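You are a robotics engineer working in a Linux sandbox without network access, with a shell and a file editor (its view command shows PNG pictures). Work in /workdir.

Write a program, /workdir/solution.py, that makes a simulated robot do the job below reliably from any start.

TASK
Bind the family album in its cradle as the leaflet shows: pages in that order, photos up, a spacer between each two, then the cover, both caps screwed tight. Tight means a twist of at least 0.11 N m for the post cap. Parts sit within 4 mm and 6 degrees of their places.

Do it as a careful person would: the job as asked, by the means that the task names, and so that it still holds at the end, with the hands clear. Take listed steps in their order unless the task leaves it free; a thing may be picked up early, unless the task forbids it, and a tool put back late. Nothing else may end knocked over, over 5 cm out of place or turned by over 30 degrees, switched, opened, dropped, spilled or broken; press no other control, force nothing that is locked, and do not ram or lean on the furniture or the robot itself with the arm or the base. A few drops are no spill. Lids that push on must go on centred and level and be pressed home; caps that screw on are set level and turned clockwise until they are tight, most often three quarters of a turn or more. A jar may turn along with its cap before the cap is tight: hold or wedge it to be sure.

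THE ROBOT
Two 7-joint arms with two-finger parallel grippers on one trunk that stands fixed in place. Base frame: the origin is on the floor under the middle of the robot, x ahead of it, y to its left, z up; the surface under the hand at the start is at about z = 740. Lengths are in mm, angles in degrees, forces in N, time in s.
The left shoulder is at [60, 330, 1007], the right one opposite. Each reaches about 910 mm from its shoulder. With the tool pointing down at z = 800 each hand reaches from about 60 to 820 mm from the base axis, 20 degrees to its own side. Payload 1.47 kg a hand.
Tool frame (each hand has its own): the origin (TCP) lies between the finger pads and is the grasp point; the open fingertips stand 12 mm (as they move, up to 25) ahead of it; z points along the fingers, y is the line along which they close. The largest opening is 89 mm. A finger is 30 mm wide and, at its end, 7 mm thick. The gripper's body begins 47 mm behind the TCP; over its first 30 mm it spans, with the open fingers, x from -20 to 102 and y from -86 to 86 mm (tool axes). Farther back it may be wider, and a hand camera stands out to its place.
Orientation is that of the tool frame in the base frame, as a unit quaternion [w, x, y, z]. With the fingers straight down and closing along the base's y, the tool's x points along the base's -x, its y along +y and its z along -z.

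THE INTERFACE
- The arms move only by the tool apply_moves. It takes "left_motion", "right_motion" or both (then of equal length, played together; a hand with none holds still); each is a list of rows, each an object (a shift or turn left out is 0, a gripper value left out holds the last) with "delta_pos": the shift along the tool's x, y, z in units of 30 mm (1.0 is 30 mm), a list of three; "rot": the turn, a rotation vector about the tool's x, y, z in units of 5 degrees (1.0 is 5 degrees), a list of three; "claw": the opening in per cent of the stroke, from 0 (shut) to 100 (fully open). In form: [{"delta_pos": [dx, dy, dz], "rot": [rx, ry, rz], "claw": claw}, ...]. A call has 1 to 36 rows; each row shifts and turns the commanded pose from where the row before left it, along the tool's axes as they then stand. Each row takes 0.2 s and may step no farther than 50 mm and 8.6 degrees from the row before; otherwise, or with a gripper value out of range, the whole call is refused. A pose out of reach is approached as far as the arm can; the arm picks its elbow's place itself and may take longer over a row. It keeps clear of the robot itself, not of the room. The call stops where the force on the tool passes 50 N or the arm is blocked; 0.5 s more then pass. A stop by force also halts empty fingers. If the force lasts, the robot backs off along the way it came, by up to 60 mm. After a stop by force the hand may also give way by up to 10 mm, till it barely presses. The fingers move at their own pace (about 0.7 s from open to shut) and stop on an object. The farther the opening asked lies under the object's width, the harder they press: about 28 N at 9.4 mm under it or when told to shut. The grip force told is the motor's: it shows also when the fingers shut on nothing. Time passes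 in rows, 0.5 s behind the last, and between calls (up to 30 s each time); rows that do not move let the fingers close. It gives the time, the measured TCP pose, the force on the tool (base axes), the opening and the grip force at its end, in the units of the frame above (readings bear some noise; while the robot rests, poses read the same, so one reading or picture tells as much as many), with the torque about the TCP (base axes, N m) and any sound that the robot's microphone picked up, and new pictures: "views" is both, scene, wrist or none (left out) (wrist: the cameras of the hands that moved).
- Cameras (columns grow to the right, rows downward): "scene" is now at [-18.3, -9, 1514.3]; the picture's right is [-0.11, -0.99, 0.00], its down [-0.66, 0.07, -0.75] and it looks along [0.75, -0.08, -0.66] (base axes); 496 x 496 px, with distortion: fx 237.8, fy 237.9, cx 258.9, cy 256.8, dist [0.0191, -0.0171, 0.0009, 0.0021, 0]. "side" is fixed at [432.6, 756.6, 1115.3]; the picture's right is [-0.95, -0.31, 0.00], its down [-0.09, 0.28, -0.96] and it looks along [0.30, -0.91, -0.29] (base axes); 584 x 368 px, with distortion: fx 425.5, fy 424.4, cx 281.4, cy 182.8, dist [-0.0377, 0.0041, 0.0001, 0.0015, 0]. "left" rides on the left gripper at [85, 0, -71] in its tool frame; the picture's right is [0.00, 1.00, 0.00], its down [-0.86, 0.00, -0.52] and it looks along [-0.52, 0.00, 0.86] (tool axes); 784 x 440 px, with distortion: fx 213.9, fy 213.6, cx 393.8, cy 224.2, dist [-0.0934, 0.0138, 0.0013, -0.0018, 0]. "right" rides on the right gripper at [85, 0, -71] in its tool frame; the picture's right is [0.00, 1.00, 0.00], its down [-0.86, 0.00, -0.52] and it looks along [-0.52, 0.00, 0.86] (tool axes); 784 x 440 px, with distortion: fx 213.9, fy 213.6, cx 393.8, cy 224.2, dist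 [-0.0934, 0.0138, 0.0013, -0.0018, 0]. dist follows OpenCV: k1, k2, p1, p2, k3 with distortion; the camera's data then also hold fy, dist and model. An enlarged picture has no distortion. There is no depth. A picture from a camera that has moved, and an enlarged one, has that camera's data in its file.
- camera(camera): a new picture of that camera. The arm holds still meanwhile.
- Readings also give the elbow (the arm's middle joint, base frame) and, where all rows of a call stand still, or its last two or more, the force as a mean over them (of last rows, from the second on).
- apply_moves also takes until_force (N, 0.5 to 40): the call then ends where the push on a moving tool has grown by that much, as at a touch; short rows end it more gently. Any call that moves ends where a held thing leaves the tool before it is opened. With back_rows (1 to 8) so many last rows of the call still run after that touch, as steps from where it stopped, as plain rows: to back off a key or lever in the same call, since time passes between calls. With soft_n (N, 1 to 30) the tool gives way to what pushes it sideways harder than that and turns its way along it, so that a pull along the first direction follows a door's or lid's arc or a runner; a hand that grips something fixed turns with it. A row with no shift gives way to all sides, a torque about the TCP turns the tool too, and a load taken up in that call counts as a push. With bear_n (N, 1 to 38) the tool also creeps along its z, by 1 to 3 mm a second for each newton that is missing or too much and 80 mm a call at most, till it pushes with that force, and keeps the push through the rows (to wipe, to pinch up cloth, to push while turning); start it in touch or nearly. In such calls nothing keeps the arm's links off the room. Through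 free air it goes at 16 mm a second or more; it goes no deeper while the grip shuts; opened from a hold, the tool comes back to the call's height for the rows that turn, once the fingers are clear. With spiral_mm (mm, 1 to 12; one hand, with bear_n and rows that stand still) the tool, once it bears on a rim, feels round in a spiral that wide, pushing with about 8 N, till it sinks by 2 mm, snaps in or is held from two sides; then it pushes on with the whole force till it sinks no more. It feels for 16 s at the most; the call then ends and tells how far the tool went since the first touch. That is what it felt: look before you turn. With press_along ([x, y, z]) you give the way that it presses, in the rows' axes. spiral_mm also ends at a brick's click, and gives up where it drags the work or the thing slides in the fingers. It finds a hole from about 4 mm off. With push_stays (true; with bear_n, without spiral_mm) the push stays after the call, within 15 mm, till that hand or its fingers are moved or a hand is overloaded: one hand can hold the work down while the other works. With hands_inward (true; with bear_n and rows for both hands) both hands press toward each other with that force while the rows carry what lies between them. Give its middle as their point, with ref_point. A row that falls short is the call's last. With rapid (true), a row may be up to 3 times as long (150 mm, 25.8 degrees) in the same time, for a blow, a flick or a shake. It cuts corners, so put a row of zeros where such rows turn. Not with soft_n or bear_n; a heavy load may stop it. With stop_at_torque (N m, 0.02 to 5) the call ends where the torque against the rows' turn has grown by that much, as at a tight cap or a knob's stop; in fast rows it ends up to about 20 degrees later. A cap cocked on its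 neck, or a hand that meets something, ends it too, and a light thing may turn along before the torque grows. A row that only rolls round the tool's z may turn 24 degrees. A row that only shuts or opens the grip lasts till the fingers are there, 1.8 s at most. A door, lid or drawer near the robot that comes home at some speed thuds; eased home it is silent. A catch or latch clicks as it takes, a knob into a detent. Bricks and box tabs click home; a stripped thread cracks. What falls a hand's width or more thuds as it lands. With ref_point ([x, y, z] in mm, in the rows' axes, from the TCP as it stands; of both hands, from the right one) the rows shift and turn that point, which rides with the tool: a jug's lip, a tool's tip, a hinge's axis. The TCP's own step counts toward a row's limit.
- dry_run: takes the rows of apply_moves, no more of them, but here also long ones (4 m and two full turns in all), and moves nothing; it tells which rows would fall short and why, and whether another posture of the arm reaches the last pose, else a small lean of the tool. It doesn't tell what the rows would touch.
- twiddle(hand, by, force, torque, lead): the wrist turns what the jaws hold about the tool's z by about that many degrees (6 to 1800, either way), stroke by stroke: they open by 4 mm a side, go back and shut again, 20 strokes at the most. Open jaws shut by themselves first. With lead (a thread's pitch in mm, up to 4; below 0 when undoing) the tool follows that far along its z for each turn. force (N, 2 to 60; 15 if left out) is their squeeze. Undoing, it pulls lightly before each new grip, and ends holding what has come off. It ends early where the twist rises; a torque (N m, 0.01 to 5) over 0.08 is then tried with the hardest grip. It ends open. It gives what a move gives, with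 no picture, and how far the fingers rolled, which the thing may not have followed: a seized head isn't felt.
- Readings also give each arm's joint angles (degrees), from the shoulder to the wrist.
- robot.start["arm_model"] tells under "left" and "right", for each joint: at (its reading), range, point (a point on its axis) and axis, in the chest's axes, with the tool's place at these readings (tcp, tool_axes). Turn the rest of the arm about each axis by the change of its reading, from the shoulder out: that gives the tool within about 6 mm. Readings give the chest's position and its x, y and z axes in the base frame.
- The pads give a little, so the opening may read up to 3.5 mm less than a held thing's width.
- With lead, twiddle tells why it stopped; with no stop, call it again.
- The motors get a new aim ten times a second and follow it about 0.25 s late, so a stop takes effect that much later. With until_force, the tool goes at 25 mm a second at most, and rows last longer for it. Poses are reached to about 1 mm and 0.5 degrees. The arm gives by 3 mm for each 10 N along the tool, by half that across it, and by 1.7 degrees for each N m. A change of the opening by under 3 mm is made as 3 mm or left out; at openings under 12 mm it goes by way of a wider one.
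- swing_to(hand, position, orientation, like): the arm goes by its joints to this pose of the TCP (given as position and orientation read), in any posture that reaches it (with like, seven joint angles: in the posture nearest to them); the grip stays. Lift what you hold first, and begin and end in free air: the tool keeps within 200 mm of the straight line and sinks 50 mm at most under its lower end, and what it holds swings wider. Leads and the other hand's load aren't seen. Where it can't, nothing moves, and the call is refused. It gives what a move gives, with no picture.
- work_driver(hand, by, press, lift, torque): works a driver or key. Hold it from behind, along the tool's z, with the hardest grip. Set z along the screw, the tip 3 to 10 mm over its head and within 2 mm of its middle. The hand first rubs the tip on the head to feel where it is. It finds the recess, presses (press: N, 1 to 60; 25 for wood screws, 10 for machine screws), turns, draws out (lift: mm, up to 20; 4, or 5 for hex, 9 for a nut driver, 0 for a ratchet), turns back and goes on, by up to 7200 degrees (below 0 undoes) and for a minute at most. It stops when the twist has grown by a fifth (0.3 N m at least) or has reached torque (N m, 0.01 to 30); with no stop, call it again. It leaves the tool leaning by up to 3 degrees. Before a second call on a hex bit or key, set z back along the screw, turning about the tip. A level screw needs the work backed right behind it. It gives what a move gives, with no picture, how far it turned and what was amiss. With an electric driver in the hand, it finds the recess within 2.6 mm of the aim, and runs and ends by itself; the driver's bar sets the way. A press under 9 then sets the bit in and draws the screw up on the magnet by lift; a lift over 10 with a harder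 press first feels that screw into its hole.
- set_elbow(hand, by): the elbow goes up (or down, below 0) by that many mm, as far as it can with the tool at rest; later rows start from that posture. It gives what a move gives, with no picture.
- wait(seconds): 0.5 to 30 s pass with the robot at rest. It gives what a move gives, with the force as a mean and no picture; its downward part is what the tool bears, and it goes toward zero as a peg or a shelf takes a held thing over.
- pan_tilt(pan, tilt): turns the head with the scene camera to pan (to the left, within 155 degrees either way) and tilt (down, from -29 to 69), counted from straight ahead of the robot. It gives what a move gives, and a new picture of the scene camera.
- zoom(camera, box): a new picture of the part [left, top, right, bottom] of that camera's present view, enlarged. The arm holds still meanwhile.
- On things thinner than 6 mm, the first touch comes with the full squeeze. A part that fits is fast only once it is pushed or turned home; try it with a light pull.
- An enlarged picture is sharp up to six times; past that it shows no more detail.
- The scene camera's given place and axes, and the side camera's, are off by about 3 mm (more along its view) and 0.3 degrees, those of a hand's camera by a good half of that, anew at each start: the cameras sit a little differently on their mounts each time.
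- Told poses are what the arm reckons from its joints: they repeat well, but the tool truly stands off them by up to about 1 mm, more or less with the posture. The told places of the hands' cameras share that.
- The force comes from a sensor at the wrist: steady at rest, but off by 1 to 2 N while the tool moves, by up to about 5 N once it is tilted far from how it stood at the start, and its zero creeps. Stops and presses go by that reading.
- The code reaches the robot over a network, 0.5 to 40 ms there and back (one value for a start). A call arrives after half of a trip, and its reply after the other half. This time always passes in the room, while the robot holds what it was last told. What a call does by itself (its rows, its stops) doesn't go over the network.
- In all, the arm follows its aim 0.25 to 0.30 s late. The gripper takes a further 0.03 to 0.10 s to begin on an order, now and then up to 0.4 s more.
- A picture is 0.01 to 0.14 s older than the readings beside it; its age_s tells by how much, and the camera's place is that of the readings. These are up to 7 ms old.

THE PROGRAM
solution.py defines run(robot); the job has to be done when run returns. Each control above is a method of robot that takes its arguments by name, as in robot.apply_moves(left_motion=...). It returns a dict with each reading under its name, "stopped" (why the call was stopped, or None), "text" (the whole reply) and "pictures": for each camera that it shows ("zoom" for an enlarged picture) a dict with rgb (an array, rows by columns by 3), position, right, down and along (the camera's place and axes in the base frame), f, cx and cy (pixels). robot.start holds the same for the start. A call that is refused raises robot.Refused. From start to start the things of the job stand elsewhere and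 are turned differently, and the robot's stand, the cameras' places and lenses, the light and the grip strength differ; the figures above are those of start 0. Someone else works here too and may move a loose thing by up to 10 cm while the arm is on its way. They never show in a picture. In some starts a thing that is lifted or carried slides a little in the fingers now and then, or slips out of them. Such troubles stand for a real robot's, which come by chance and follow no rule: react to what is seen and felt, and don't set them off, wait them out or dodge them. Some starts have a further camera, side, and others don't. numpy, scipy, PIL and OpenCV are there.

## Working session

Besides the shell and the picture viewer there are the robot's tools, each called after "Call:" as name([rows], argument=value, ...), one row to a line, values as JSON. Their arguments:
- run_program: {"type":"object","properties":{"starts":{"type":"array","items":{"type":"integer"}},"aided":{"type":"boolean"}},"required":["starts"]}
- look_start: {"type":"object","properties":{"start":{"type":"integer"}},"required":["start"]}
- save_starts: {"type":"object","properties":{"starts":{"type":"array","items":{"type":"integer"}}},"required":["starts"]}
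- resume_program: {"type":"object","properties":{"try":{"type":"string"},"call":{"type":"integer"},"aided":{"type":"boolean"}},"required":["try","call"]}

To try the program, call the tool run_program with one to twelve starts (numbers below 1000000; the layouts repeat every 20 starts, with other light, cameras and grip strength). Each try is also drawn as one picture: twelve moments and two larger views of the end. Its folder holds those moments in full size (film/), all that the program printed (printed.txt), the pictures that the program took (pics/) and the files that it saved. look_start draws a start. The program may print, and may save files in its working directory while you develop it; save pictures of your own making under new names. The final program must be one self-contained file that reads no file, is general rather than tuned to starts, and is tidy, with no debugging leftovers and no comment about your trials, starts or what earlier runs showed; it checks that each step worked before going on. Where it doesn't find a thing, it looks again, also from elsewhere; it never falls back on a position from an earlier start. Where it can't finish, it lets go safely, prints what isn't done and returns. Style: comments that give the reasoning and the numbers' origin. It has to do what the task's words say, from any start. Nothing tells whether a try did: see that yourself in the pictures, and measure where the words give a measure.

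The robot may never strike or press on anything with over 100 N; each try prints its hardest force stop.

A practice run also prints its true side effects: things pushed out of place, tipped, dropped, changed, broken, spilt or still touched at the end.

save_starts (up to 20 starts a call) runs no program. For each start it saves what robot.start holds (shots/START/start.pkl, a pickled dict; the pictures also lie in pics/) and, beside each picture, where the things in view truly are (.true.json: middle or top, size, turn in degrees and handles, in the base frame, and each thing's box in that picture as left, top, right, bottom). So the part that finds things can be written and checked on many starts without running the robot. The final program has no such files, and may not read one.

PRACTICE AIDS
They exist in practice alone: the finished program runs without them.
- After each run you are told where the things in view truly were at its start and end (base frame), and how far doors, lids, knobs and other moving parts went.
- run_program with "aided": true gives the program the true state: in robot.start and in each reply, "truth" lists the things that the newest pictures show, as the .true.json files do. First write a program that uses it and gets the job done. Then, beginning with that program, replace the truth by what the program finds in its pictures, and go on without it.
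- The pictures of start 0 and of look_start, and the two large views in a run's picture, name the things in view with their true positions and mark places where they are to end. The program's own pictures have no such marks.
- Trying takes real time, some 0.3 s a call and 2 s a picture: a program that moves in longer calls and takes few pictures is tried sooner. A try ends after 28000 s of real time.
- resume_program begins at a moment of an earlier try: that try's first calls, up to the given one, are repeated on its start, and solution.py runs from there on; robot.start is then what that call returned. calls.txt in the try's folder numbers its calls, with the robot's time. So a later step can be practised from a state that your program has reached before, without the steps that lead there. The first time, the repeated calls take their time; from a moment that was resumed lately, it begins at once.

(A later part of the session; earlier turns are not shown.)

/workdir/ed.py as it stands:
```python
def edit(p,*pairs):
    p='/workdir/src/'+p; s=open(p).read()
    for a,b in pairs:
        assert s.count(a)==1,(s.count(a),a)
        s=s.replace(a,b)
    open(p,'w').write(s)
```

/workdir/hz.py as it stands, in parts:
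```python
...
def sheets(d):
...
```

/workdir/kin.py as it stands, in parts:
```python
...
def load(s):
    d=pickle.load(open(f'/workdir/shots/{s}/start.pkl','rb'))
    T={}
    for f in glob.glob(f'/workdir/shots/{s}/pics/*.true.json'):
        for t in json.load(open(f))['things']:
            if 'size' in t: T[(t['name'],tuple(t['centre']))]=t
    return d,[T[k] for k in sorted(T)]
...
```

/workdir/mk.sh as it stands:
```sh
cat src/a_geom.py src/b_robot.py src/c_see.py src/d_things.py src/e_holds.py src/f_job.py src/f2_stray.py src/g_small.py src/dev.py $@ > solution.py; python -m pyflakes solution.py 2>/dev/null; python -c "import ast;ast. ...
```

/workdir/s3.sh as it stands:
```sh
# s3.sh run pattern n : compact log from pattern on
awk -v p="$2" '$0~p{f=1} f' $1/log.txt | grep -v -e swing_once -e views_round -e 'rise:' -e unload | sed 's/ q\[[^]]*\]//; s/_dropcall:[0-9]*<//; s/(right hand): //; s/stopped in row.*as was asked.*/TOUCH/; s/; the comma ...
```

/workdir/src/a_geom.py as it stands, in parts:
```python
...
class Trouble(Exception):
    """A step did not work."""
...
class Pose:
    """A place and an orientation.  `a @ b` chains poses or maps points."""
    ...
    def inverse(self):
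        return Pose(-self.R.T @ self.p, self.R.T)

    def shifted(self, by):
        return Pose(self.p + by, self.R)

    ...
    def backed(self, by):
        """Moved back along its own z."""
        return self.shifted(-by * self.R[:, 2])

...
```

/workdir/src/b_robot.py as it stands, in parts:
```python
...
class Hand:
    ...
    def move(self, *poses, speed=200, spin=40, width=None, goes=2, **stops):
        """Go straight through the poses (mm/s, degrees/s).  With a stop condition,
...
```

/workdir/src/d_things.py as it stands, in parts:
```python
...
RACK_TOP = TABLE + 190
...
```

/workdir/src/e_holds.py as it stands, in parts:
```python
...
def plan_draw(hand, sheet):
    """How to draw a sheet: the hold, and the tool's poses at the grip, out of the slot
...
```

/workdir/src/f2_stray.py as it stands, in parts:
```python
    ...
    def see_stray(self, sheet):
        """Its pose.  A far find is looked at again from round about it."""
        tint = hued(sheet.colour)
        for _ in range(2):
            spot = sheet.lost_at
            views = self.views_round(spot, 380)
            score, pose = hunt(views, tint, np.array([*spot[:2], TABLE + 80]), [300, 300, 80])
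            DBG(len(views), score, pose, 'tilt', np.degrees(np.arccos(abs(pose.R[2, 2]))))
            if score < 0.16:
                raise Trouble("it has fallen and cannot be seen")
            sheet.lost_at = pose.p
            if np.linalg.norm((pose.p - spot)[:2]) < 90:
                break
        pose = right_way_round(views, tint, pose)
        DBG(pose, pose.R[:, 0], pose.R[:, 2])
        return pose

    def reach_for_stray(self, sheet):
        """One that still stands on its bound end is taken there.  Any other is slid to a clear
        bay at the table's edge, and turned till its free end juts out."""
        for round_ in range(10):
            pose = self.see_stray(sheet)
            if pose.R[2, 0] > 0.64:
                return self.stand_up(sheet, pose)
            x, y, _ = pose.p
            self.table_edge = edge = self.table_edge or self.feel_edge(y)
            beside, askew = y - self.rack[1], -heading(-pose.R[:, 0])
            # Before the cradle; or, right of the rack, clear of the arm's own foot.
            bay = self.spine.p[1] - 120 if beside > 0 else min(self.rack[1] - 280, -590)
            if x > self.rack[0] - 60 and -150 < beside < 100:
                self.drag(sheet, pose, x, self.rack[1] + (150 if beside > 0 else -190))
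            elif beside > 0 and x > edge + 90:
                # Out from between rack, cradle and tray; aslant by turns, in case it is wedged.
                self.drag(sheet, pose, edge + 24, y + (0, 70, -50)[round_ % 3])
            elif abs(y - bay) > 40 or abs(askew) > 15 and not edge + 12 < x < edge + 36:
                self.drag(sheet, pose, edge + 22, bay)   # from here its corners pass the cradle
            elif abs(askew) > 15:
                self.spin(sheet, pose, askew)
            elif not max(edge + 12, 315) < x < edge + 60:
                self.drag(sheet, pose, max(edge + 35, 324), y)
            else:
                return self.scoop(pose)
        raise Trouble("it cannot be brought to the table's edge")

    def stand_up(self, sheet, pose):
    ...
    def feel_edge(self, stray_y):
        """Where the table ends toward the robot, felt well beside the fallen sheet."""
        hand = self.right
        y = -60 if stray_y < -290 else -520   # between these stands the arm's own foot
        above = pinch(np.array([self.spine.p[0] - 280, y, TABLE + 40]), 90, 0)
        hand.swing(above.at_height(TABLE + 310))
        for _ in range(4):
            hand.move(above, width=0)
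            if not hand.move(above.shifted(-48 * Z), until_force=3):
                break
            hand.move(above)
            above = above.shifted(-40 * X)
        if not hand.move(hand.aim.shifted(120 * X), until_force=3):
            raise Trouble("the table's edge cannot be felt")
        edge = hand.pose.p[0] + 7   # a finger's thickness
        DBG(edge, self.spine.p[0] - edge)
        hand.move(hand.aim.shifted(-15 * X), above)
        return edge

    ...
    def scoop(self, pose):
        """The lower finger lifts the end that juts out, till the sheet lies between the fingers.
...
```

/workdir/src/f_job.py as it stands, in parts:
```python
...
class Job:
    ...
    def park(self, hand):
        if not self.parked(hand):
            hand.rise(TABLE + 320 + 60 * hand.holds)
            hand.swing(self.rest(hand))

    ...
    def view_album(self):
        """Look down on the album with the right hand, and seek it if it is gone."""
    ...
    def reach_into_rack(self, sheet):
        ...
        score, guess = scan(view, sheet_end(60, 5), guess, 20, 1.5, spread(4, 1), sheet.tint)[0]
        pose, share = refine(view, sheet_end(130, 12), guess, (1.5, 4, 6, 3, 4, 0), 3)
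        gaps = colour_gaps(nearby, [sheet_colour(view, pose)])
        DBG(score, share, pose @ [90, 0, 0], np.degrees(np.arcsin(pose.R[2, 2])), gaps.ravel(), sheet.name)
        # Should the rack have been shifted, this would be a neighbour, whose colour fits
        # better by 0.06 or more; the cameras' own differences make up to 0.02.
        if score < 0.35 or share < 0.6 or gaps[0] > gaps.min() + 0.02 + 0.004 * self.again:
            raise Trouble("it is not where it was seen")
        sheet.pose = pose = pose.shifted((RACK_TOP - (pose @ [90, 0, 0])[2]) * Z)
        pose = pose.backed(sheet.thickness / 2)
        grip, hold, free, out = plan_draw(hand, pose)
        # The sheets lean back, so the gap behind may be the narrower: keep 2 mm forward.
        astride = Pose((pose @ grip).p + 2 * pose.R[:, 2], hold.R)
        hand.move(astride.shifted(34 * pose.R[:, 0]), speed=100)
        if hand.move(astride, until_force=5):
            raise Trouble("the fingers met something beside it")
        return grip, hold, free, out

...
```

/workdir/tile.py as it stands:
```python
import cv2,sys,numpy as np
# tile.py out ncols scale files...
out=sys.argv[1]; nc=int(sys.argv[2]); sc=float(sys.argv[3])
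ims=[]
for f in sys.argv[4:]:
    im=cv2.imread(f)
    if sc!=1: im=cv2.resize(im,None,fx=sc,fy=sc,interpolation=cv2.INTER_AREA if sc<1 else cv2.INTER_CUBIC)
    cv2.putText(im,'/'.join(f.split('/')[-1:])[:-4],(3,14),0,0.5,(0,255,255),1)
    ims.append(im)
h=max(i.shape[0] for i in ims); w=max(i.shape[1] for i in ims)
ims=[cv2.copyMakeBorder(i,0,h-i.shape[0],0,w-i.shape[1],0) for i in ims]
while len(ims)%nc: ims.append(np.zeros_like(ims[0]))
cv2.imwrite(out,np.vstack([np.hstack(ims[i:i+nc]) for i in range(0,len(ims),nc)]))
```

```bash
cd /workdir && d=runs/093_start445; python tile.py v/a.png 2 0.8 $d/025_*.jpg $d/026_*.jpg $d/030_*.jpg $d/032_*.jpg; cat src/c_see.py; sed -n 1,110p src/d_things.py
```

```text
# ---------------------------------------------------------------- outlines in pictures

class Outline:
    """Points on the rim of a flat face (z = 0), their outward directions, and the
    thickness of what lies under the face.  `shade` weighs brightness against colour:
    it is low for things whose glints and lit walls would draw false rims."""

    def __init__(self, *parts, thickness=0.0, shade=1.0):
        self.rim, self.out = (np.vstack(column) for column in zip(*parts))
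        self.thickness, self.shade = thickness, shade

    def silhouette(self, view, pose):
        """Where a wall faces the camera, its foot stands out instead of the rim."""
        eye = pose.inverse() @ view.pose.p
        facing = ((eye - self.rim) * self.out).sum(1) > 0
        return self.rim - self.thickness * np.outer(facing == (eye[2] > 0), Z)


def edge(start, end, count):
    """A straight rim with the inside on its left."""
    start, end = np.array([*start, 0.0]), np.array([*end, 0.0])
    share = (np.arange(count)[:, None] + 0.5) / count
    return start + share * (end - start), np.tile(np.cross(unit(end - start), Z), (count, 1))


def box(x, y, counts):
    corners = [(-x, -y), (x, -y), (x, y), (-x, y), (-x, -y)]
    return [edge(corners[i], corners[i + 1], counts[i % 2]) for i in range(4)]


def ring(x, y, radius, count):
    """A round rim; a radius below zero makes it a hole's."""
    out = np.array([level(a) for a in np.arange(count) * 360 / count])
    return np.array([x, y, 0]) + radius * out, out


def spread(most, step):
    count = np.ceil(most / step)
    return np.arange(-count, count + 1) * step


def scan(view, outline, pose, reach, step, turns=(0,), tint=None, plane=np.eye(3), count=1, apart=20):
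    """Try an outline at all shifts and turns within a plane.  Gives the best (score, pose)
    pairs; the score, 0 to 1, is the contrast across the rim where the inside has the tint."""
    scale = view.scale(pose.p)
    image = cv2.GaussianBlur(view.tones, (0, 0), max(0.6, 0.3 * step * scale))
    likeness = np.ones(image.shape[:2]) if tint is None else tint(image)
    image = np.dstack([image, likeness]).astype(np.float32)
    lens = np.array([[view.f[0], 0, view.centre[0]], [0, view.f[1], view.centre[1]], [0, 0, 1]])
    half = np.ceil(np.ones(2) * reach / step).astype(int)
    first = -step * plane[:, :2] @ half
    weights = np.array([[outline.shade ** 2, 1.0, 1, 0]])

    def seen(point):
        """The picture at this point of the outline, for every shift."""
        grid = np.column_stack([step * plane[:, :2], point + first - view.pose.p])
        return cv2.warpPerspective(image, lens @ view.pose.R.T @ grid, tuple(2 * half + 1),
                                   flags=cv2.INTER_LINEAR | cv2.WARP_INVERSE_MAP,
                                   borderMode=cv2.BORDER_REPLICATE)

    scores = np.zeros((len(turns), *(2 * half[::-1] + 1)), np.float32)
    for score, angle in zip(scores, turns):
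        turned = pose.turned(plane[:, 2], angle)
        rim, out = turned @ outline.silhouette(view, turned), outline.out @ turned.R.T
        across = unit(np.cross(rim - view.pose.p, np.cross(turned.R[:, 2], out)))
        across *= np.sign((across * out).sum(1, keepdims=True)) * max(step, 1.5 / scale)
        for inner, outer in zip(rim - across, rim + across):
            inside = seen(inner)
            contrast = cv2.transform((inside - seen(outer)) ** 2, weights)
            score += inside[..., 3] * contrast / (contrast + 0.04) / len(rim)
    best, found = scores.max(0), []
    rows, columns = np.indices(best.shape)
    for _ in range(count):
        row, column = np.unravel_index(np.argmax(best), best.shape)
        turned = pose.turned(plane[:, 2], turns[np.argmax(scores[:, row, column])])
        found.append((float(best[row, column]),
                      turned.shifted(first + step * plane[:, :2] @ [column, row])))
        best[np.hypot(rows - row, columns - column) * step < apart] = 0
    return found


def refine(view, outline, pose, slack, band, tint=None):
    """Pull an outline onto the edges that lie within `band` mm of it.  `slack` tells how
    far it may go along and about its own axes (mm, degrees; 0 fixes).  Gives the pose
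    and the share of the rim that has an edge."""
    image = cv2.GaussianBlur(view.tones, (0, 0), 0.8)
    scale = view.scale(pose.p)
    slack, amount = np.array(slack, float), np.zeros(6)

    def placed(amount):
        x = amount * slack
        return pose @ Pose(x[:3], Rotation.from_rotvec(x[3:], degrees=True).as_matrix())

    for window in np.geomspace(max(band * scale, 2), 1.5, 8):
        now = placed(amount)
        rim = outline.silhouette(view, now)
        pixels = view.project(now @ rim)
        along, out = (view.project(now @ (rim + 0.1 * way)) - pixels
                      for way in (np.cross(Z, outline.out), outline.out))
        normal = unit(along[:, ::-1] * [1, -1])
        normal *= np.sign((normal * out).sum(1, keepdims=True))
        offsets = np.arange(-2 * window - 3, 2 * window + 3, 0.25)
        line = (pixels[:, None] + offsets[:, None] * normal[:, None]).astype(np.float32)
        profile = cv2.remap(image, line, None, cv2.INTER_CUBIC, borderMode=cv2.BORDER_REPLICATE)
        slope = np.linalg.norm((profile[:, 12:-8] - profile[:, 8:-12]) * [outline.shade, 1, 1], axis=2)
        offsets = offsets[10:-10]
        peak = (slope >= np.roll(slope, 1, 1)) & (slope >= np.roll(slope, -1, 1))
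        peak[:, [0, -1]] = False
        # Faint edges count little; so do far ones, and those with another colour inside.
        merit = peak * slope / (slope + 0.03) * np.exp(-0.5 * (offsets / window) ** 2)
        likeness = 1 if tint is None else 0.2 + 0.8 * tint(profile[:, :-20])
        best = np.argmax(merit * likeness, axis=1)
        miss, weight = offsets[best], (merit * likeness).max(1) ** 2
        moves = np.column_stack([
            ((view.project(placed(amount + 1e-3 * e) @ rim) - pixels) * normal).sum(1) / 1e-3
            for e in np.eye(6)])
        amount += np.linalg.solve(moves.T @ (weight[:, None] * moves) + np.eye(6),
                                  moves.T @ (weight * miss) - amount)
    return placed(amount), float((merit.max(1) > 0.3).mean())


# ---------------------------------------------------------------- the things

# Heights: the table's is given; the others are measured up from it on the parts.
TABLE = 740.0
BACK_TOP = TABLE + 48
POST_TIP = TABLE + 75
SHOULDER = POST_TIP - 7      # the 5 mm thread ends on the 6 mm shaft
RACK_TOP = TABLE + 190
FENCE_TOP = TABLE + 50
RAIL_TOP = TABLE + 15
TRAY_FLOOR = TABLE + 5
PAGE, COVER, SPACER, CAP_HEIGHT = 2.0, 3.0, 3.0, 11.0   # thicknesses
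SPACER_WIDTH, CAP_WIDTH = 22.0, 20.0
RAILS = np.array([-5.0, 50])                            # across the tray, from its middle
PAIR = np.array([[-40.0, 0, 0], [40, 0, 0]])            # posts, and holes, about their middle

# A sheet's frame: origin in the middle of the photo side, x from the holes to the free
# end, z out of the photos.  Its holes' frame has x along them, like the posts' frame.
SHEET_CORNERS = np.array([[-90.0, -65, 0], [90, -65, 0], [90, 65, 0], [-90, 65, 0]])
SHEET_HOLES = Pose([-78, 0, 0], axes(Y, Z))


def sheet_end(depth, count):
    """The free end of a sheet, with so much of both sides."""
    return Outline(edge((90 - depth, -65), (90, -65), count), edge((90, -65), (90, 65), 12),
                   edge((90, 65), (90 - depth, 65), count), thickness=PAGE, shade=0.6)


def holes(count):
    return [ring(x, 0, -4, count) for x in PAIR[:, 0]]


SHEET = Outline(*box(90, 65, (14, 10)), thickness=PAGE)
HOLES = Outline(*holes(16), thickness=PAGE)
BOUND_END = Outline(*holes(16), edge((65, -30), (65, 12), 6), edge((65, 12), (-65, 12), 12),
                    edge((-65, 12), (-65, -30), 6), thickness=PAGE)
STRIP = Outline(*box(65, 11, (8, 3)), thickness=SPACER)
HOLED_STRIP = Outline(*box(65, 11, (16, 8)), *holes(16), thickness=SPACER)
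CAP = Outline(ring(0, 0, CAP_WIDTH / 2, 32), thickness=CAP_HEIGHT - 1)
CAP_FACE = Outline(ring(0, 0, CAP_WIDTH / 2 - 0.9, 32))   # inside the chamfer
BORE = Outline(ring(0, 0, -2.6, 16))
CAP_SIDE = Outline(*box(CAP_HEIGHT / 2, CAP_WIDTH / 2, (5, 10)))   # lying with its axis along x
TRAY = Outline(*box(100, 100, (8, 8)), thickness=15)
LEAFLET = Outline(*box(210, 148.5, (8, 6)))   # an A3 board
FENCE = Outline(edge((74.4, -100), (74.4, 21.4), 8), edge((74.4, 21.4), (-74.4, 21.4), 12),
                edge((-74.4, 21.4), (-74.4, -100), 8))   # the cradle's, about the posts' right place
ENDPAPER = Outline(*box(60.5, 75.6, (8, 10)))   # on the album's back; its middle is 88.4 from the posts


def tinted(colour, brightness, ratios):
    """How like a colour each pixel is, given how far brightness and ratios may stray."""
    spread = np.array([brightness, ratios, ratios])
    return lambda image: 1 / (1 + (((image - colour) / spread) ** 2).sum(-1) ** 2)


WHITE = tinted((5.45, 0.05, 0.14), 0.8, 0.22)
GREY = tinted((4.7, 0.12, 0.1), 0.9, 0.21)
WOOD = tinted((5.3, 0.17, 0.33), 0.6, 0.22)
BRASS = tinted((4.9, 0.3, 0.95), 2.0, 0.42)


def pale_wood(image):
    """Strong light washes the wood out to white."""
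    return np.maximum(WOOD(image), WHITE(image))


def colour_at(view, points):
    pixels = view.project(points).astype(np.float32)[None]
    return np.median(cv2.remap(view.tones, pixels, None, cv2.INTER_LINEAR)[0], axis=0)


def sheet_colour(view, pose):
    """The colour of the margin at the free end, which no photo covers."""
    return colour_at(view, pose @ [[86, y, 0] for y in range(-56, 57, 8)])


def colour_gaps(wanted, seen):
    """Squared differences of all pairs of colours; brightness counts half."""
    return (((np.array(wanted)[:, None] - np.array(seen)) * [0.5, 1, 1]) ** 2).sum(-1)


def brass_only(view, point, size):
    """The view with small brass things white and all else black.  Brass is yellower
    than any page, or else glints; both count from the surroundings' median colour."""
    around = tones(cv2.medianBlur(view.rgb, min(2 * int(size * view.scale(point) / 2) + 1, 201)))
    lead = view.tones - around
    yellow = lead[..., 2] / np.maximum(0.9 - around[..., 2], 0.3)
    glint = lead[..., 0] / np.clip(5.5 - around[..., 0], 0.25, 0.7)
    share = np.clip((np.maximum(yellow, 0) + np.maximum(glint, 0) - 0.2) / 0.6, 0, 1)
    bare = copy.copy(view)
    bare.tones = share[..., None] * np.float32([0.5, 0, 0])
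    return bare


def post_outline(view, spine, posts, lowest):
    """The posts' silhouette, drawn in the plane of their tips: each slice of a post is
    a disc there, shifted toward the camera's foot."""
    eye = spine.inverse() @ view.pose.p
    slices = [(0, 1.7), (0.9, 2.65)] + [(d, 2.65 if d < 7 else 3) for d in np.arange(2, lowest, 0.5)]
    parts = []
    for post in posts:
        toward = unit((eye - post) * [1, 1, 0])
        discs = [((eye + (post - depth * Z - eye) * eye[2] / (eye[2] + depth)) * [1, 1, 0],
                  radius * eye[2] / (eye[2] + depth)) for depth, radius in slices]
        centres, radii = (np.array(column) for column in zip(*discs))
        out = np.array([turn(Z, a) @ -toward for a in np.linspace(-80, 80, 11)])
        outermost = np.argmax(out @ centres.T + radii, axis=1)
        parts.append((centres[outermost] + radii[outermost, None] * out, out))
```

View /workdir/v/a.png

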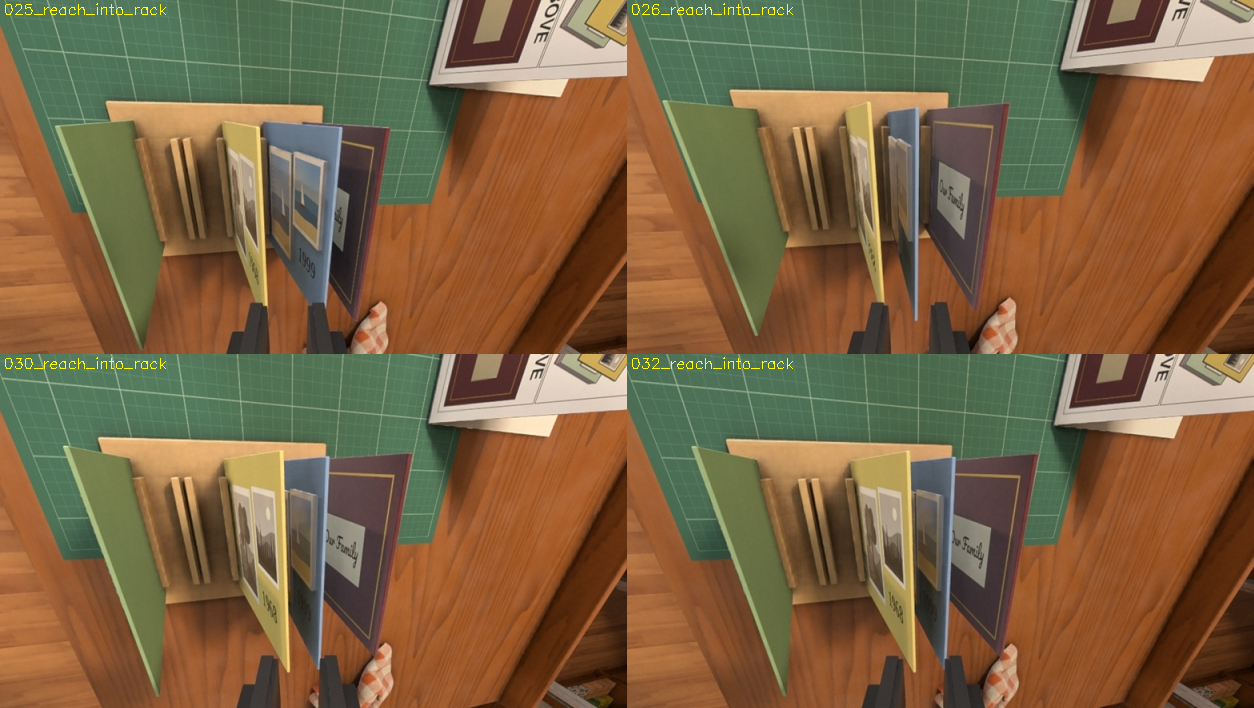

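```bash
cd /workdir && sh s3.sh runs/093_start451 'DROPPED' 70 | grep -v right_way | cut -c1-150; d=runs/093_start451; ls $d/*.jpg | tail -45 | head -12 | tr '\n' ' '
```

```text
   #58 attempt: TROUBLE the cover the right hand did not get to [ 602. -225. 1147.]: DROPPED 4 at 0.76
271 t382 r arrive:260 p[600.0, -225.3, 1202.7] F[-0.1, -0.2, 0.0] w7.9 g0   
   #64 see_stray: 6 0.38 p[ 671.38 -347.69  746.79] r[-128.1  125.3   -4.2] tilt 2.80
   #69 see_stray: 5 0.36 p[ 671.36 -347.75  747.67] r[-4.6 -1.7 91. ] tilt 4.36
   #69 see_stray: p[ 671.36 -347.75  747.67] r[  1.7  -4.5 -88.9] [ 0.02 -1.    0.03] [-0.07  0.03  1.  ]
310 t444 r feel_edge:1391 p[278.5, -60.7, 804.5] F[-0.2, 0.1, 0.6] w0.0 g20   
311 t446 r feel_edge:1392 p[279.0, -60.3, 756.0] F[-0.3, 0.0, 0.4] w0.0 g20   
312 t448 r feel_edge:1396 p[317.2, -60.0, 756.3] F[-1.1, 0.3, 0.2] w0.0 g20  TOUCH
   #69 feel_edge: 324.20 234.22
313 t450 r feel_edge:1400 p[277.7, -60.3, 804.3] F[-0.5, -0.3, 0.6] w0.0 g20   
315 t455 r slide:1409 p[671.3, -347.7, 801.4] F[-0.3, -0.3, 0.1] w0.0 g20   
316 t457 r slide:1410 p[672.1, -347.8, 768.0] F[-0.1, 0.1, 1.7] w0.0 g22  TOUCH
317 t464 r slide:1415 p[347.0, -588.9, 767.3] F[1.0, 0.5, 2.9] w0.0 g22   
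   #69 slide: p[ 347.  -588.9  767.3] r[-127.3  127.1   -0. ] [1.  0.5 2.9]
   #71 see_stray: 2 0.16 p[  16.42 -803.85  846.22] r[-20.8 108.  -84.6] tilt 84.21
   #72 see_stray: 1 0.33 p[ -373.65 -1044.41   798.3 ] r[-133.7 -112.1    8.6] tilt 7.74
   #72 see_stray: p[ -373.65 -1044.41   798.3 ] r[-133.7 -112.1    8.6] [ 0.17  0.98 -0.02] [-0.13  0.01 -0.99]
331 t489 r slide:1409 p[-273.0, -934.0, 969.8] F[-0.3, 0.3, 0.1] w0.0 g23   
   #72 attempt: TROUBLE the cover the right hand did not get to [ -321. -1021.   845.]: 159 mm and 0 degrees short
   #75 see_stray: 3 0.11 p[  12.   -797.43  853.92] r[-61.8 -75.   31.9] tilt 84.59
   #75 attempt: TROUBLE the cover it has fallen and cannot be seen
   #78 see_stray: 3 0.05 p[ 277.46 -498.57  847.31] r[-10.5  86.1 -26.2] tilt 85.77
   #78 attempt: TROUBLE the cover it has fallen and cannot be seen
   #80 see_stray: 2 0.16 p[  42.77 -792.42  849.29] r[-20.4 107.6 -85.6] tilt 84.90
   #81 see_stray: 1 0.33 p[-313.34 -949.9   868.54] r[ 8.9  2.7 80.5] tilt 8.53
   #81 see_stray: p[-313.34 -949.9   868.54] r[ 8.9  2.7 80.5] [0.17 0.98 0.06] [ 0.12 -0.08  0.99]
366 t555 r slide:1409 p[-261.9, -934.1, 917.1] F[-0.5, 0.1, 0.2] w0.0 g23   
367 t558 r slide:1410 p[-262.0, -933.9, 873.1] F[-0.5, 0.2, 0.3] w0.0 g23   
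   #81 attempt: TROUBLE the cover it is not where it was seen
   #83 see_stray: 2 0.14 p[  30.17 -855.87  857.82] r[  80.9 -156.1  -28.9] tilt 18.73
   #83 attempt: TROUBLE the cover it has fallen and cannot be seen
   #86 see_stray: 3 0.10 p[   6.7  -807.73  849.72] r[-63.2 -75.7  31.5] tilt 83.12
   #86 attempt: TROUBLE the cover it has fallen and cannot be seen
   #89 see_stray: 3 0.05 p[ 327.33 -560.69  835.54] r[ 39.  -49.8  84. ] tilt 57.06
   #89 attempt: TROUBLE the cover it has fallen and cannot be seen
runs/093_start451/045_check_stack.jpg runs/093_start451/046_find_parts.jpg runs/093_start451/047_take_spacer.jpg runs/093_start451/048_see_posts.jpg runs/093_start451/049_see_held_spacer.jpg runs/093_start451/050_see_held_spacer.jpg runs/093_start451/051_check_stack.jpg runs/093_start451/052_reach_into_rack.jpg runs/093_start451/053_pass_sheet.jpg runs/093_start451/054_see_posts.jpg runs/093_start451/055_see_holes.jpg runs/093_start451/056_see_holes.jpg 
```

```bash
cd /workdir && sed -n 110,230p src/d_things.py
```

```text
        parts.append((centres[outermost] + radii[outermost, None] * out, out))
        for side in (np.cross(Z, toward), np.cross(toward, Z)):
            down = np.linspace(2, len(slices) - 1, 4).astype(int)
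            parts.append((centres[down] + radii[down, None] * side, np.tile(side, (4, 1))))
    return Outline(*parts)


def standing(x, y, lean=3):
    """A sheet in the rack, holes down, facing the robot and leaning back."""
    return Pose([x, y, RACK_TOP - 90], turn(Y, lean) @ axes(Z, -X))


def read_leaflet(view, pose):
    """The colours of the pages in the order of the steps, then the cover's.

    The steps fill a grid of panels, 101.5 by 86 mm; 2, 4, 6 and 8 each show a page.
    Its bare margin beside the holes runs from (-70, 85) to (-79, 64) in panel 2."""
    margin = np.linspace([-70, 85, 0], [-79, 64, 0], 9)
    margin = np.vstack([margin + dx * X for dx in (-2, 0, 2)])
    pages = [margin + [203 * column, -86 * row, 0] for row in (0, 1) for column in (0, 1)]
    cover = np.linspace([125, -85, 0], [175, -85, 0], 9)   # in the last panel, from above
    return [colour_at(view, pose @ points) for points in pages + [cover]]


def find_posts(view, guess, reach, stack_top, posts=PAIR):
    """The posts' frame (at their tips, x from the near to the far one), or None.
    A single post tells neither the turn nor the depth."""
    view, visible = brass_only(view, guess.p, 18), min(POST_TIP - stack_top, 12)
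    both = len(posts) - 1
    for reach, step, turns in ((reach, 1.2, both * reach / 3), (2, 0.5, both * 1.5)):
        score, guess = scan(view, post_outline(view, guess, posts, visible), guess, reach, step,
                            spread(turns, step), lambda image: 2 * image[..., 0])[0]
    pose, share = refine(view, post_outline(view, guess, posts, visible), guess,
                         (2, 2, 2 * both, 0, 0, 2 * both), 0.8)
    DBG(score, share, pose)
    return pose if score > 0.28 and share > 0.6 else None


def locate(view, outline, guess, reach, turns, step, slack, tint=None, plane=np.eye(3), least=0.5):
    """The pose of a thing within `reach` mm and `turns` degrees of a guess, or None."""
    size = np.linalg.norm(outline.rim, axis=1).max()
    score, pose = scan(view, outline, guess, reach, step, spread(turns, np.degrees(step / size)),
                       tint, plane)[0]
    pose, share = refine(view, outline, pose, slack, 1.5 * step, tint)
    DBG(_sys._getframe(1).f_code.co_name, score, share, pose, 'moved', guess.inverse() @ pose)
    return pose if score > least and share > 0.6 else None


def hued(colour):
    """How like a colour each pixel is in any slant of the light: the hue stays within
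    some 10 degrees, while saturation and brightness stray far."""
    plane = np.array([[0, 0], [0.71, 0.41], [0, 0.82]])   # tones to an even plane of colours
    chroma = colour @ plane
    plane = plane @ np.column_stack([chroma, chroma[::-1] * [1, -1]]) / (chroma @ chroma)

    def likeness(image):
        along, across = np.moveaxis(image @ plane, -1, 0)
        offs = (across / (0.15 * np.abs(along) + 0.02 / np.linalg.norm(chroma)),
                (along - 0.95) / 0.6, (image[..., 0] - colour[0]) / 0.7)
        return np.float32(1 / (1 + sum(off ** 2 for off in offs) ** 2))
    return likeness


def rim_fit(view, likeness, places, turns, gap):
    """For many poses of a sheet: how far its margin has the colour, and what lies `gap`
    pixels outside of it has not."""
    def all_round(corners, gap):
        quad = np.float32(view.project(places[:, None] + corners @ turns.transpose(0, 2, 1)))
        side = np.roll(quad, -1, 1) - quad
        way = np.sign(side[:, 0, 0] * side[:, 1, 1] - side[:, 0, 1] * side[:, 1, 0])
        quad += unit(side[..., ::-1] * [1, -1]) * gap * way[:, None, None]
        rim = quad[:, :, None] + np.linspace([0.06], [0.94], 8, dtype="f") * side[:, :, None]
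        return cv2.remap(likeness, rim.reshape(len(rim), -1, 2), None, cv2.INTER_LINEAR)

    inside = np.minimum(all_round(SHEET_CORNERS, -gap), all_round(SHEET_CORNERS - 7 * np.sign(SHEET_CORNERS), 0))
    return (inside - all_round(SHEET_CORNERS, gap)).mean(1)


def hunt(views, tint, middle, reach):
    """A sheet in any pose within reach of a point, as (score, pose).  Of many random poses
    the fittest are varied again and again, in ever sharper pictures."""
    chance = np.random.default_rng(0)
    places = middle + chance.uniform(-1, 1, (30000, 3)) * reach
    turns = Rotation.random(len(places), chance)
    layers = [tint(cv2.GaussianBlur(view.tones, (0, 0), 0.7)) for view in views]
    for blur, count in zip(np.geomspace(16, 1, 36), np.geomspace(3000, 150, 36).astype(int)):
        R = turns.as_matrix()
        sunk = TABLE - blur - places[:, 2] + np.abs(R[:, 2, :2]) @ [90, 65]
        fit = -0.01 * np.maximum(sunk, 0)
        for view, layer in zip(views, layers):
            gap = max(blur * view.scale(middle), 1.2)
            fit += rim_fit(view, cv2.GaussianBlur(layer, (0, 0), gap / 2), places, R, gap) / len(views)
        fittest = np.argsort(-fit)[:count]
        best = float(fit[fittest[0]]), Pose(places[fittest[0]], R[fittest[0]])
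        parents = np.repeat(fittest, 10)
        change = chance.normal(size=(len(parents), 6)) * chance.uniform(0, 1.5 * blur, (len(parents), 1))
        places = places[parents] + change[:, :3]
        turns = turns[parents] * Rotation.from_rotvec(change[:, 3:] / 70)
    return best


def right_way_round(views, tint, pose):
    """A sheet's rim fits four ways.  Its back is plain, and one end has holes; an end that
    is hidden in the rack is taken to have them."""
    def facing(pose):
        return [view for view in views if unit(view.pose.p - pose.p) @ pose.R[:, 2] > 0.25]

    def plain(pose):
        grid = pose @ [[[x, y, 0] for x in range(-60, 61, 12)] for y in range(-40, 41, 10)]
        patches = [cv2.remap(view.tones, np.float32(view.project(grid)), None, cv2.INTER_LINEAR)
                   for view in facing(pose)]
        return max([np.mean((tint(patch[:, 1:]) > 0.2) & (np.abs(np.diff(patch, axis=1)).max(2) < 0.08))
                    for patch in patches], default=0.65)

    def holed(pose):
        ends = [(view, side @ SHEET_HOLES) for side in (pose, pose.turned(pose.R[:, 0], 180)) for view in facing(side)]
        return max([scan(view, HOLES, end, 5, 1, plane=end.R)[0][0] for view, end in ends] + [0]) + pose.R[2, 0] / 6

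    DBG(plain(pose), plain(pose.turned(pose.R[:, 0], 180)), holed(pose), holed(pose.turned(pose.R[:, 2], 180)))
    pose = min(pose, pose.turned(pose.R[:, 0], 180), key=plain)
    return max(pose, pose.turned(pose.R[:, 2], 180), key=holed)
```

```bash
cd /workdir && d=runs/093_start451; python tile.py v/a.png 3 0.6 $d/059_*.jpg $d/065_*.jpg $d/067_*.jpg $d/070_*.jpg $d/071_*.jpg $d/073_*.jpg
```

```text
(no output)
```

View /workdir/v/a.png

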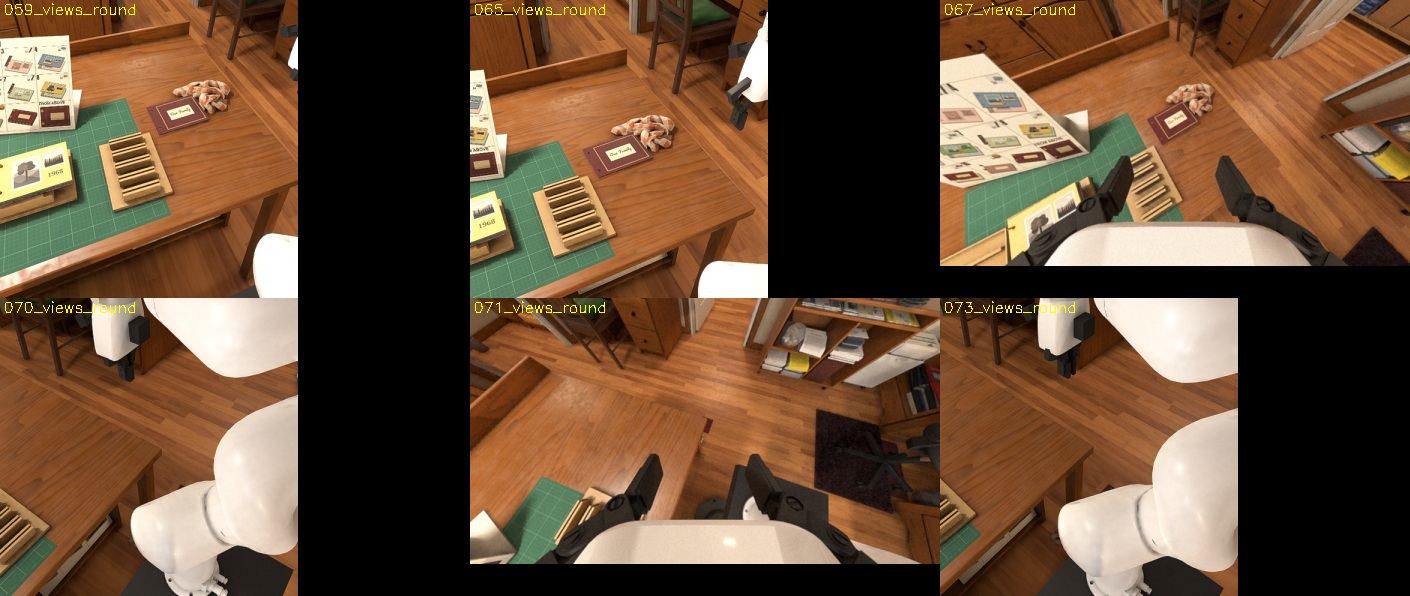

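```bash
cd /workdir && for d in runs/0[2-9]*; do case $d in runs/05[89]*|runs/0[678]*|runs/090*) continue;; esac; [ -f $d/log.txt ] && grep -H -A1 'left the tool' $d/log.txt | grep -E '^[^ ]*[:-][0-9]+ t[0-9]+ [rl] .*left the tool' | grep -v 'w[1-9][0-9]\.' | sed 's/ q\[.*w/ w/; s/runs.//; s/.log.txt//; s/(.*//; s/_dropcall:[0-9]*<//' ; done | cut -c1-130; ls -d runs/0[2-9]* | grep -v 'runs/05[89]\|runs/0[678]\|runs/090' | wc -l
python - <<'E'
import pickle,numpy as np
d=pickle.load(open('runs/093_start451/065_views_round.pkl','rb')); p=d['pic']; P,R=d['pose']
for u,v in (((753-470)/.6,210/.6),((628-470)/.6,68/.6),(0,(297-10)/.6)):
    r=R@np.array([(u-p['cx'])/p['f'],(v-p['cy'])/p['f'],1]); print(P+r*(740-P[2])/r[2])
E
```

```text
020_start0:260 t370 l swing:202<park:679 p[597.7, 177.3, 1050.6] w the measured one {'heard': 'thud'}
025_start1:261 t364 r draw_sheet:797<add_sheet:884 p[610.5, -351.3, 968.4] w the measured one 
025_start8:103 t151 r draw_sheet:796<add_sheet:884 p[676.6, -274.5, 968.4] w the measured one 
029_start7:218 t319 r carry:249<draw_sheet:964 p[649.4, -210.7, 975.7] w the measured one 
032_start13:40 t66 r carry:249<draw_sheet:979 p[630.1, -226.1, 975.0] w the measured one 
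032_start13:228 t344 r carry:249<draw_sheet:979 p[672.2, -225.5, 977.1] w the measured one 
032_start13:406 t576 l rise:267<pick:1159 p[669.0, 317.6, 806.9] w the measured one 
032_start13:428 t605 l rise:267<pick:1159 p[667.9, 315.4, 875.2] w the measured one 
032_start18:216 t308 r carry:249<draw_sheet:979 p[551.4, -251.5, 976.6] w the measured one 
032_start18:314 t449 l rise:267<pick:1159 p[479.8, 293.5, 875.6] w the measured one 
035_start1:61 t91 l pick:1170<tumble:1322 p[500.2, 277.5, 779.8] w the measured one 
035_start1:83 t122 l pick:1170<tumble:1322 p[495.5, 266.1, 780.3] w the measured one 
036_start101:42 t66 r carry:249<draw_sheet:996 p[493.8, -341.3, 980.2] w the measured one 
036_start19:44 t72 r carry:249<draw_sheet:998 p[446.5, -208.1, 1147.3] w the measured one {'heard': 'thud'}
037_start203:160 t228 r carry:249<draw_sheet:996 p[447.1, -180.1, 977.4] w the measured one 
037_start210:254 t364 r carry:249<draw_sheet:996 p[610.7, -231.4, 975.4] w the measured one 
037_start210:325 t463 l carry:249<set_cap:1382 p[541.8, 201.8, 868.5] w the measured one 
045_start214:310 t453 l rise:281<pick:1211 p[531.9, 304.3, 800.8] w the measured one 
045_start216:44 t68 r carry:263<draw_sheet:1022 p[465.2, -292.9, 1146.2] w the measured one {'heard': 'thud'}
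045_start219:218 t322 r carry:263<draw_sheet:1022 p[452.6, -186.4, 1146.7] w the measured one {'heard': 'thud'}
046_start223:228 t322 r carry:268<draw_sheet:1025 p[531.2, -196.0, 977.1] w the measured one 
046_start226:164 t246 r carry:268<draw_sheet:1025 p[592.9, -320.8, 976.9] w the measured one 
047_start305:45 t73 r carry:268 p[469.1, -126.9, 1141.9] w the measured one {'heard': 'thud'}
047_start306:102 t157 r carry:268 p[710.9, -332.2, 975.2] w the measured one 
055_start1042:260 t357 r carry:268<draw_sheet:1029 p[545.9, -314.7, 977.0] w the measured one 
055_start1063:102 t146 r carry:268<draw_sheet:1029 p[574.1, -202.3, 975.3] w the measured one 
055_start1063:274 t387 r carry:268<draw_sheet:1029 p[607.3, -208.0, 974.6] w the measured one 
055_start1141:105 t146 r carry:268<draw_sheet:1030 p[580.4, -350.9, 1071.5] w the measured one 
055_start903:260 t360 r carry:268<draw_sheet:1029 p[608.6, -208.0, 977.9] w the measured one 
091_start424:225 t337 r carry:273<draw_sheet:1146 p[648.9, -238.9, 978.5] w the measured one 
092_start432:424 t622 l rise:293 p[468.7, 354.7, 875.6] w the measured one 
093_start442:356 t551 r carry:273 p[460.3, -160.0, 1143.8] w the measured one {'heard': 'thud'}
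093_start445:102 t150 r carry:273 p[624.1, -394.7, 975.5] w the measured one 
093_start447:42 t65 r carry:273 p[611.0, -215.7, 977.7] w the measured one 
172
[ 336.00279394 -586.40322533  740.        ]
[1115.1849771  -587.21006482  740.        ]
[431.44174896 129.91234178 740.        ]
```

```bash
cd /workdir && sh s3.sh runs/093_start443 'DROPPED' 22 | grep -v right_way | cut -c1-150;  d=runs/093_start443; ls $d/*views_round.jpg | head -12 | tr '\n' ' ' | sed 's/runs.093_start443.//g'; grep -B2 DROPPED runs/093_start44[346]/log.txt | grep -v TROUB | cut -c1-130; python tile.py v/a.png 3 0.6 $(ls $d/*views_round.jpg | sed -n '1p;3p;4p;6p;7p;10p')
```

```text
   #51 attempt: TROUBLE page 4 the right hand did not get to [ 490.  -59. 1131.]: DROPPED 3 at 1.09
   #56 see_stray: 5 0.53 p[ 500.12 -387.08  739.98] r[-0.7 -0.5 69.5] tilt 0.79
   #62 see_stray: 6 0.59 p[ 500.76 -386.07  741.14] r[-102.5  147.1   -0.7] tilt 0.82
   #62 see_stray: p[ 500.76 -386.07  741.14] r[   0.8   -0.5 -110.3] [-0.35 -0.94 -0.01] [-0.01 -0.    1.  ]
271 t393 r feel_edge:1391 p[279.2, -60.9, 804.1] F[0.2, 0.0, 0.1] w0.0 g18   
272 t395 r feel_edge:1392 p[279.4, -60.4, 756.3] F[0.3, -0.1, 0.0] w0.0 g17   
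273 t398 r feel_edge:1396 p[324.1, -60.7, 756.7] F[-1.6, -0.8, 2.8] w0.0 g18  TOUCH
   #62 feel_edge: 331.10 228.13
274 t399 r feel_edge:1400 p[278.0, -59.3, 802.8] F[0.2, -0.6, -0.7] w0.0 g17   
276 t404 r slide:1409 p[500.7, -386.3, 795.2] F[0.0, 0.0, 0.4] w0.0 g17   
277 t407 r slide:1410 p[500.4, -385.9, 765.7] F[-0.2, 0.0, 0.5] w0.0 g18  TOUCH
278 t414 r slide:1415 p[354.7, -589.7, 766.0] F[1.1, 1.7, 4.1] w0.0 g18   
   #62 slide: p[ 354.7 -589.7  766. ] r[ 127.4 -127.2    0.2] [1.1 1.7 4.1]
   #64 see_stray: 2 0.59 p[ 354.92 -581.77  762.13] r[-103.3  145.7    3.4] tilt 2.56
   #64 see_stray: p[ 354.92 -581.77  762.13] r[   1.6    2.6 -109.3] [-0.33 -0.94 -0.04] [ 0.   -0.04  1.  ]
290 t436 r slide:1409 p[434.6, -524.3, 818.2] F[0.2, -0.1, -0.2] w0.0 g19   
291 t438 r slide:1410 p[434.7, -524.0, 773.8] F[0.2, -0.1, 0.0] w0.0 g19   
   #64 attempt: TROUBLE page 4 it is not where it was seen
   #67 see_stray: 3 0.51 p[ 355.45 -589.92  742.32] r[-102.6  147.3   -1.9] tilt 1.29
052_views_round.jpg 053_views_round.jpg 054_views_round.jpg 055_views_round.jpg 056_views_round.jpg 057_views_round.jpg 058_views_round.jpg 059_views_round.jpg 060_views_round.jpg 061_views_round.jpg 062_views_round.jpg 063_views_round.jpg runs/093_start443/log.txt-229 t324 r _dropcall:1864<carry:273 p[453.2, -211.2, 1147.0] q[17, -10, -1, 98, 1, 94, -55] F[-0.2, 0.0,
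runs/093_start443/log.txt-230 t324 r _dropcall:1865<carry:273 p[453.3, -211.1, 1146.7] q[17, -10, -1, 98, 1, 94, -55] F[0.1, 0.0, 
--
runs/093_start444/log.txt-225 t333 r _dropcall:1864<carry:273 p[522.6, -135.5, 1132.6] q[-22, -11, 29, 108, 37, 70, -46] F[-0.4, 0
runs/093_start444/log.txt-226 t334 r _dropcall:1865<carry:273 p[522.5, -135.3, 1132.6] q[-22, -11, 29, 108, 37, 70, -46] F[-0.3, 0
--
runs/093_start446/log.txt-45 t74 r _dropcall:1864<carry:273 p[517.1, -116.7, 1143.1] q[3, -2, 18, 93, 9, 79, -13] F[0.2, -0.3, -0.
runs/093_start446/log.txt-46 t75 r _dropcall:1865<carry:273 p[517.0, -116.5, 1143.1] q[3, -2, 18, 94, 10, 79, -14] F[0.1, -0.2, 0.
```

View /workdir/v/a.png

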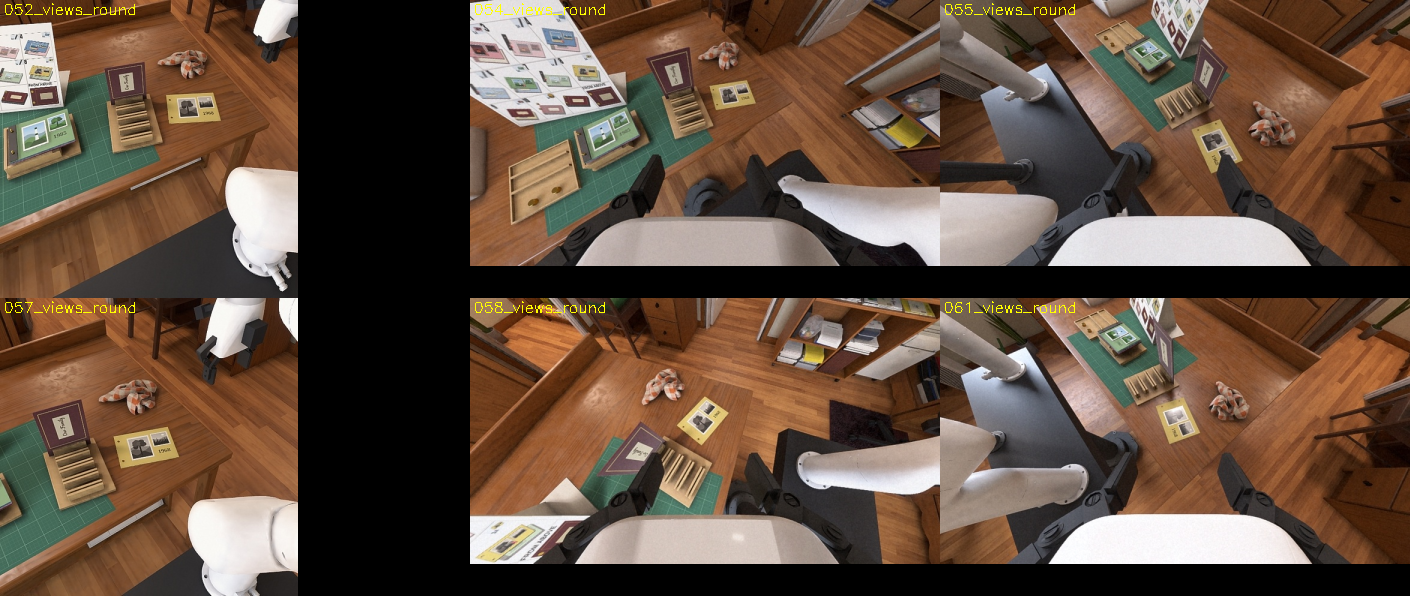

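```bash
cd /workdir && python - <<'E'
from ed import edit
edit('f_job.py',("""        sheet.pose = pose = pose.shifted((RACK_TOP - (pose @ [90, 0, 0])[2]) * Z)
        pose = pose.backed(sheet.thickness / 2)
        grip, hold, free, out = plan_draw(hand, pose)
        # The sheets lean back, so the gap behind may be the narrower: keep 2 mm forward.
        astride = Pose((pose @ grip).p + 2 * pose.R[:, 2], hold.R)
        hand.move(astride.shifted(34 * pose.R[:, 0]), speed=100)
        if hand.move(astride, until_force=5):
            raise Trouble("the fingers met something beside it")
""","""        face = pose.shifted((RACK_TOP - (pose @ [90, 0, 0])[2]) * Z)
        pose = face.backed(sheet.thickness / 2)
        grip, hold, free, out = plan_draw(hand, pose)
        # Keep to the middle between its neighbours, which lean by 2 mm over the fingers' depth.
        tops = np.array([(pose.inverse() @ other.pose @ [90, 0, 0])[2] for other in self.sheets[1:]])
        middle = (tops[tops > 0].min(initial=40) + tops[tops < 0].max(initial=-40)) / 2
        astride = Pose((pose @ grip).p + np.clip(middle + 2, -4, 2) * pose.R[:, 2], hold.R)
        hand.move(astride.shifted(34 * pose.R[:, 0]), speed=100)
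        if hand.move(astride, until_force=5):
            raise Trouble("the fingers met something beside it")
        sheet.pose = face
"""))
edit('f2_stray.py',("""            if score < 0.16:
""","""            # What seems to lie out beyond the table's edge, 200 mm from the rack, is on the floor.
            if score < 0.16 or pose.p[0] < self.rack[0] - 250:
"""),("""        \"\"\"One that still stands on its bound end is taken there.  Any other is slid to a clear
        bay at the table's edge, and turned till its free end juts out.\"\"\"
""","""        \"\"\"One that still stands on its bound end is taken there.  Any other is slid to the
        table's edge, along it to the bay before the cradle, and turned till its free end juts out.\"\"\"
        bay = self.spine.p[1] - 120
"""),("""            # Before the cradle; or, right of the rack, clear of the arm's own foot.
            bay = self.spine.p[1] - 120 if beside > 0 else min(self.rack[1] - 280, -590)
""",""),("(150 if beside > 0 else -190)","(150 if beside > -40 else -190)"),
("""            elif beside > 0 and x > edge + 90:
""","""            elif x > edge + (90 if beside > 0 else 36):
"""),
("""            else:
                return self.scoop(pose)
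""","""            else:
                self.view_album()   # the fall may have knocked its top sheet off the posts
                self.park(self.right)
                return self.scoop(pose)
"""),
("y = -60 if stray_y < -290 else -520   # between these stands the arm's own foot","y = self.rack[1] + (170 if stray_y < self.rack[1] else -170)"))
E
grep -n -A6 'def feel_edge' src/f2_stray.py; grep -n DROPPED runs/093_start4{43,51,42}/log.txt | cut -c1-100; grep -B1 DROPPED runs/093_start4{43,51}/log.txt | cut -c1-60; sed -n '229,232p' runs/093_start443/calls.txt | cut -c1-100
```

```text
101:    def feel_edge(self, stray_y):
102-        """Where the table ends toward the robot, felt well beside the fallen sheet."""
103-        hand = self.right
104-        y = self.rack[1] + (170 if stray_y < self.rack[1] else -170)
105-        above = pinch(np.array([self.spine.p[0] - 280, y, TABLE + 40]), 90, 0)
106-        hand.swing(above.at_height(TABLE + 310))
107-        for _ in range(4):
runs/093_start443/log.txt:265:   #51 attempt: TROUBLE page 4 the right hand did not get to [ 490.  -
runs/093_start451/log.txt:311:   #58 attempt: TROUBLE the cover the right hand did not get to [ 602.
runs/093_start442/log.txt:263:   #50 attempt: TROUBLE page 4 the right hand did not get to [ 489.  -
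runs/093_start443/log.txt-230 t324 r _dropcall:1865<carry:27
runs/093_start443/log.txt:   #51 attempt: TROUBLE page 4 the
--
runs/093_start451/log.txt-268 t379 r _dropcall:1865<carry:27
runs/093_start451/log.txt:   #58 attempt: TROUBLE the cover 
229 323.6 s apply_moves
230 324.5 s apply_moves
231 325.5 s apply_moves
232 327.1 s apply_moves
```

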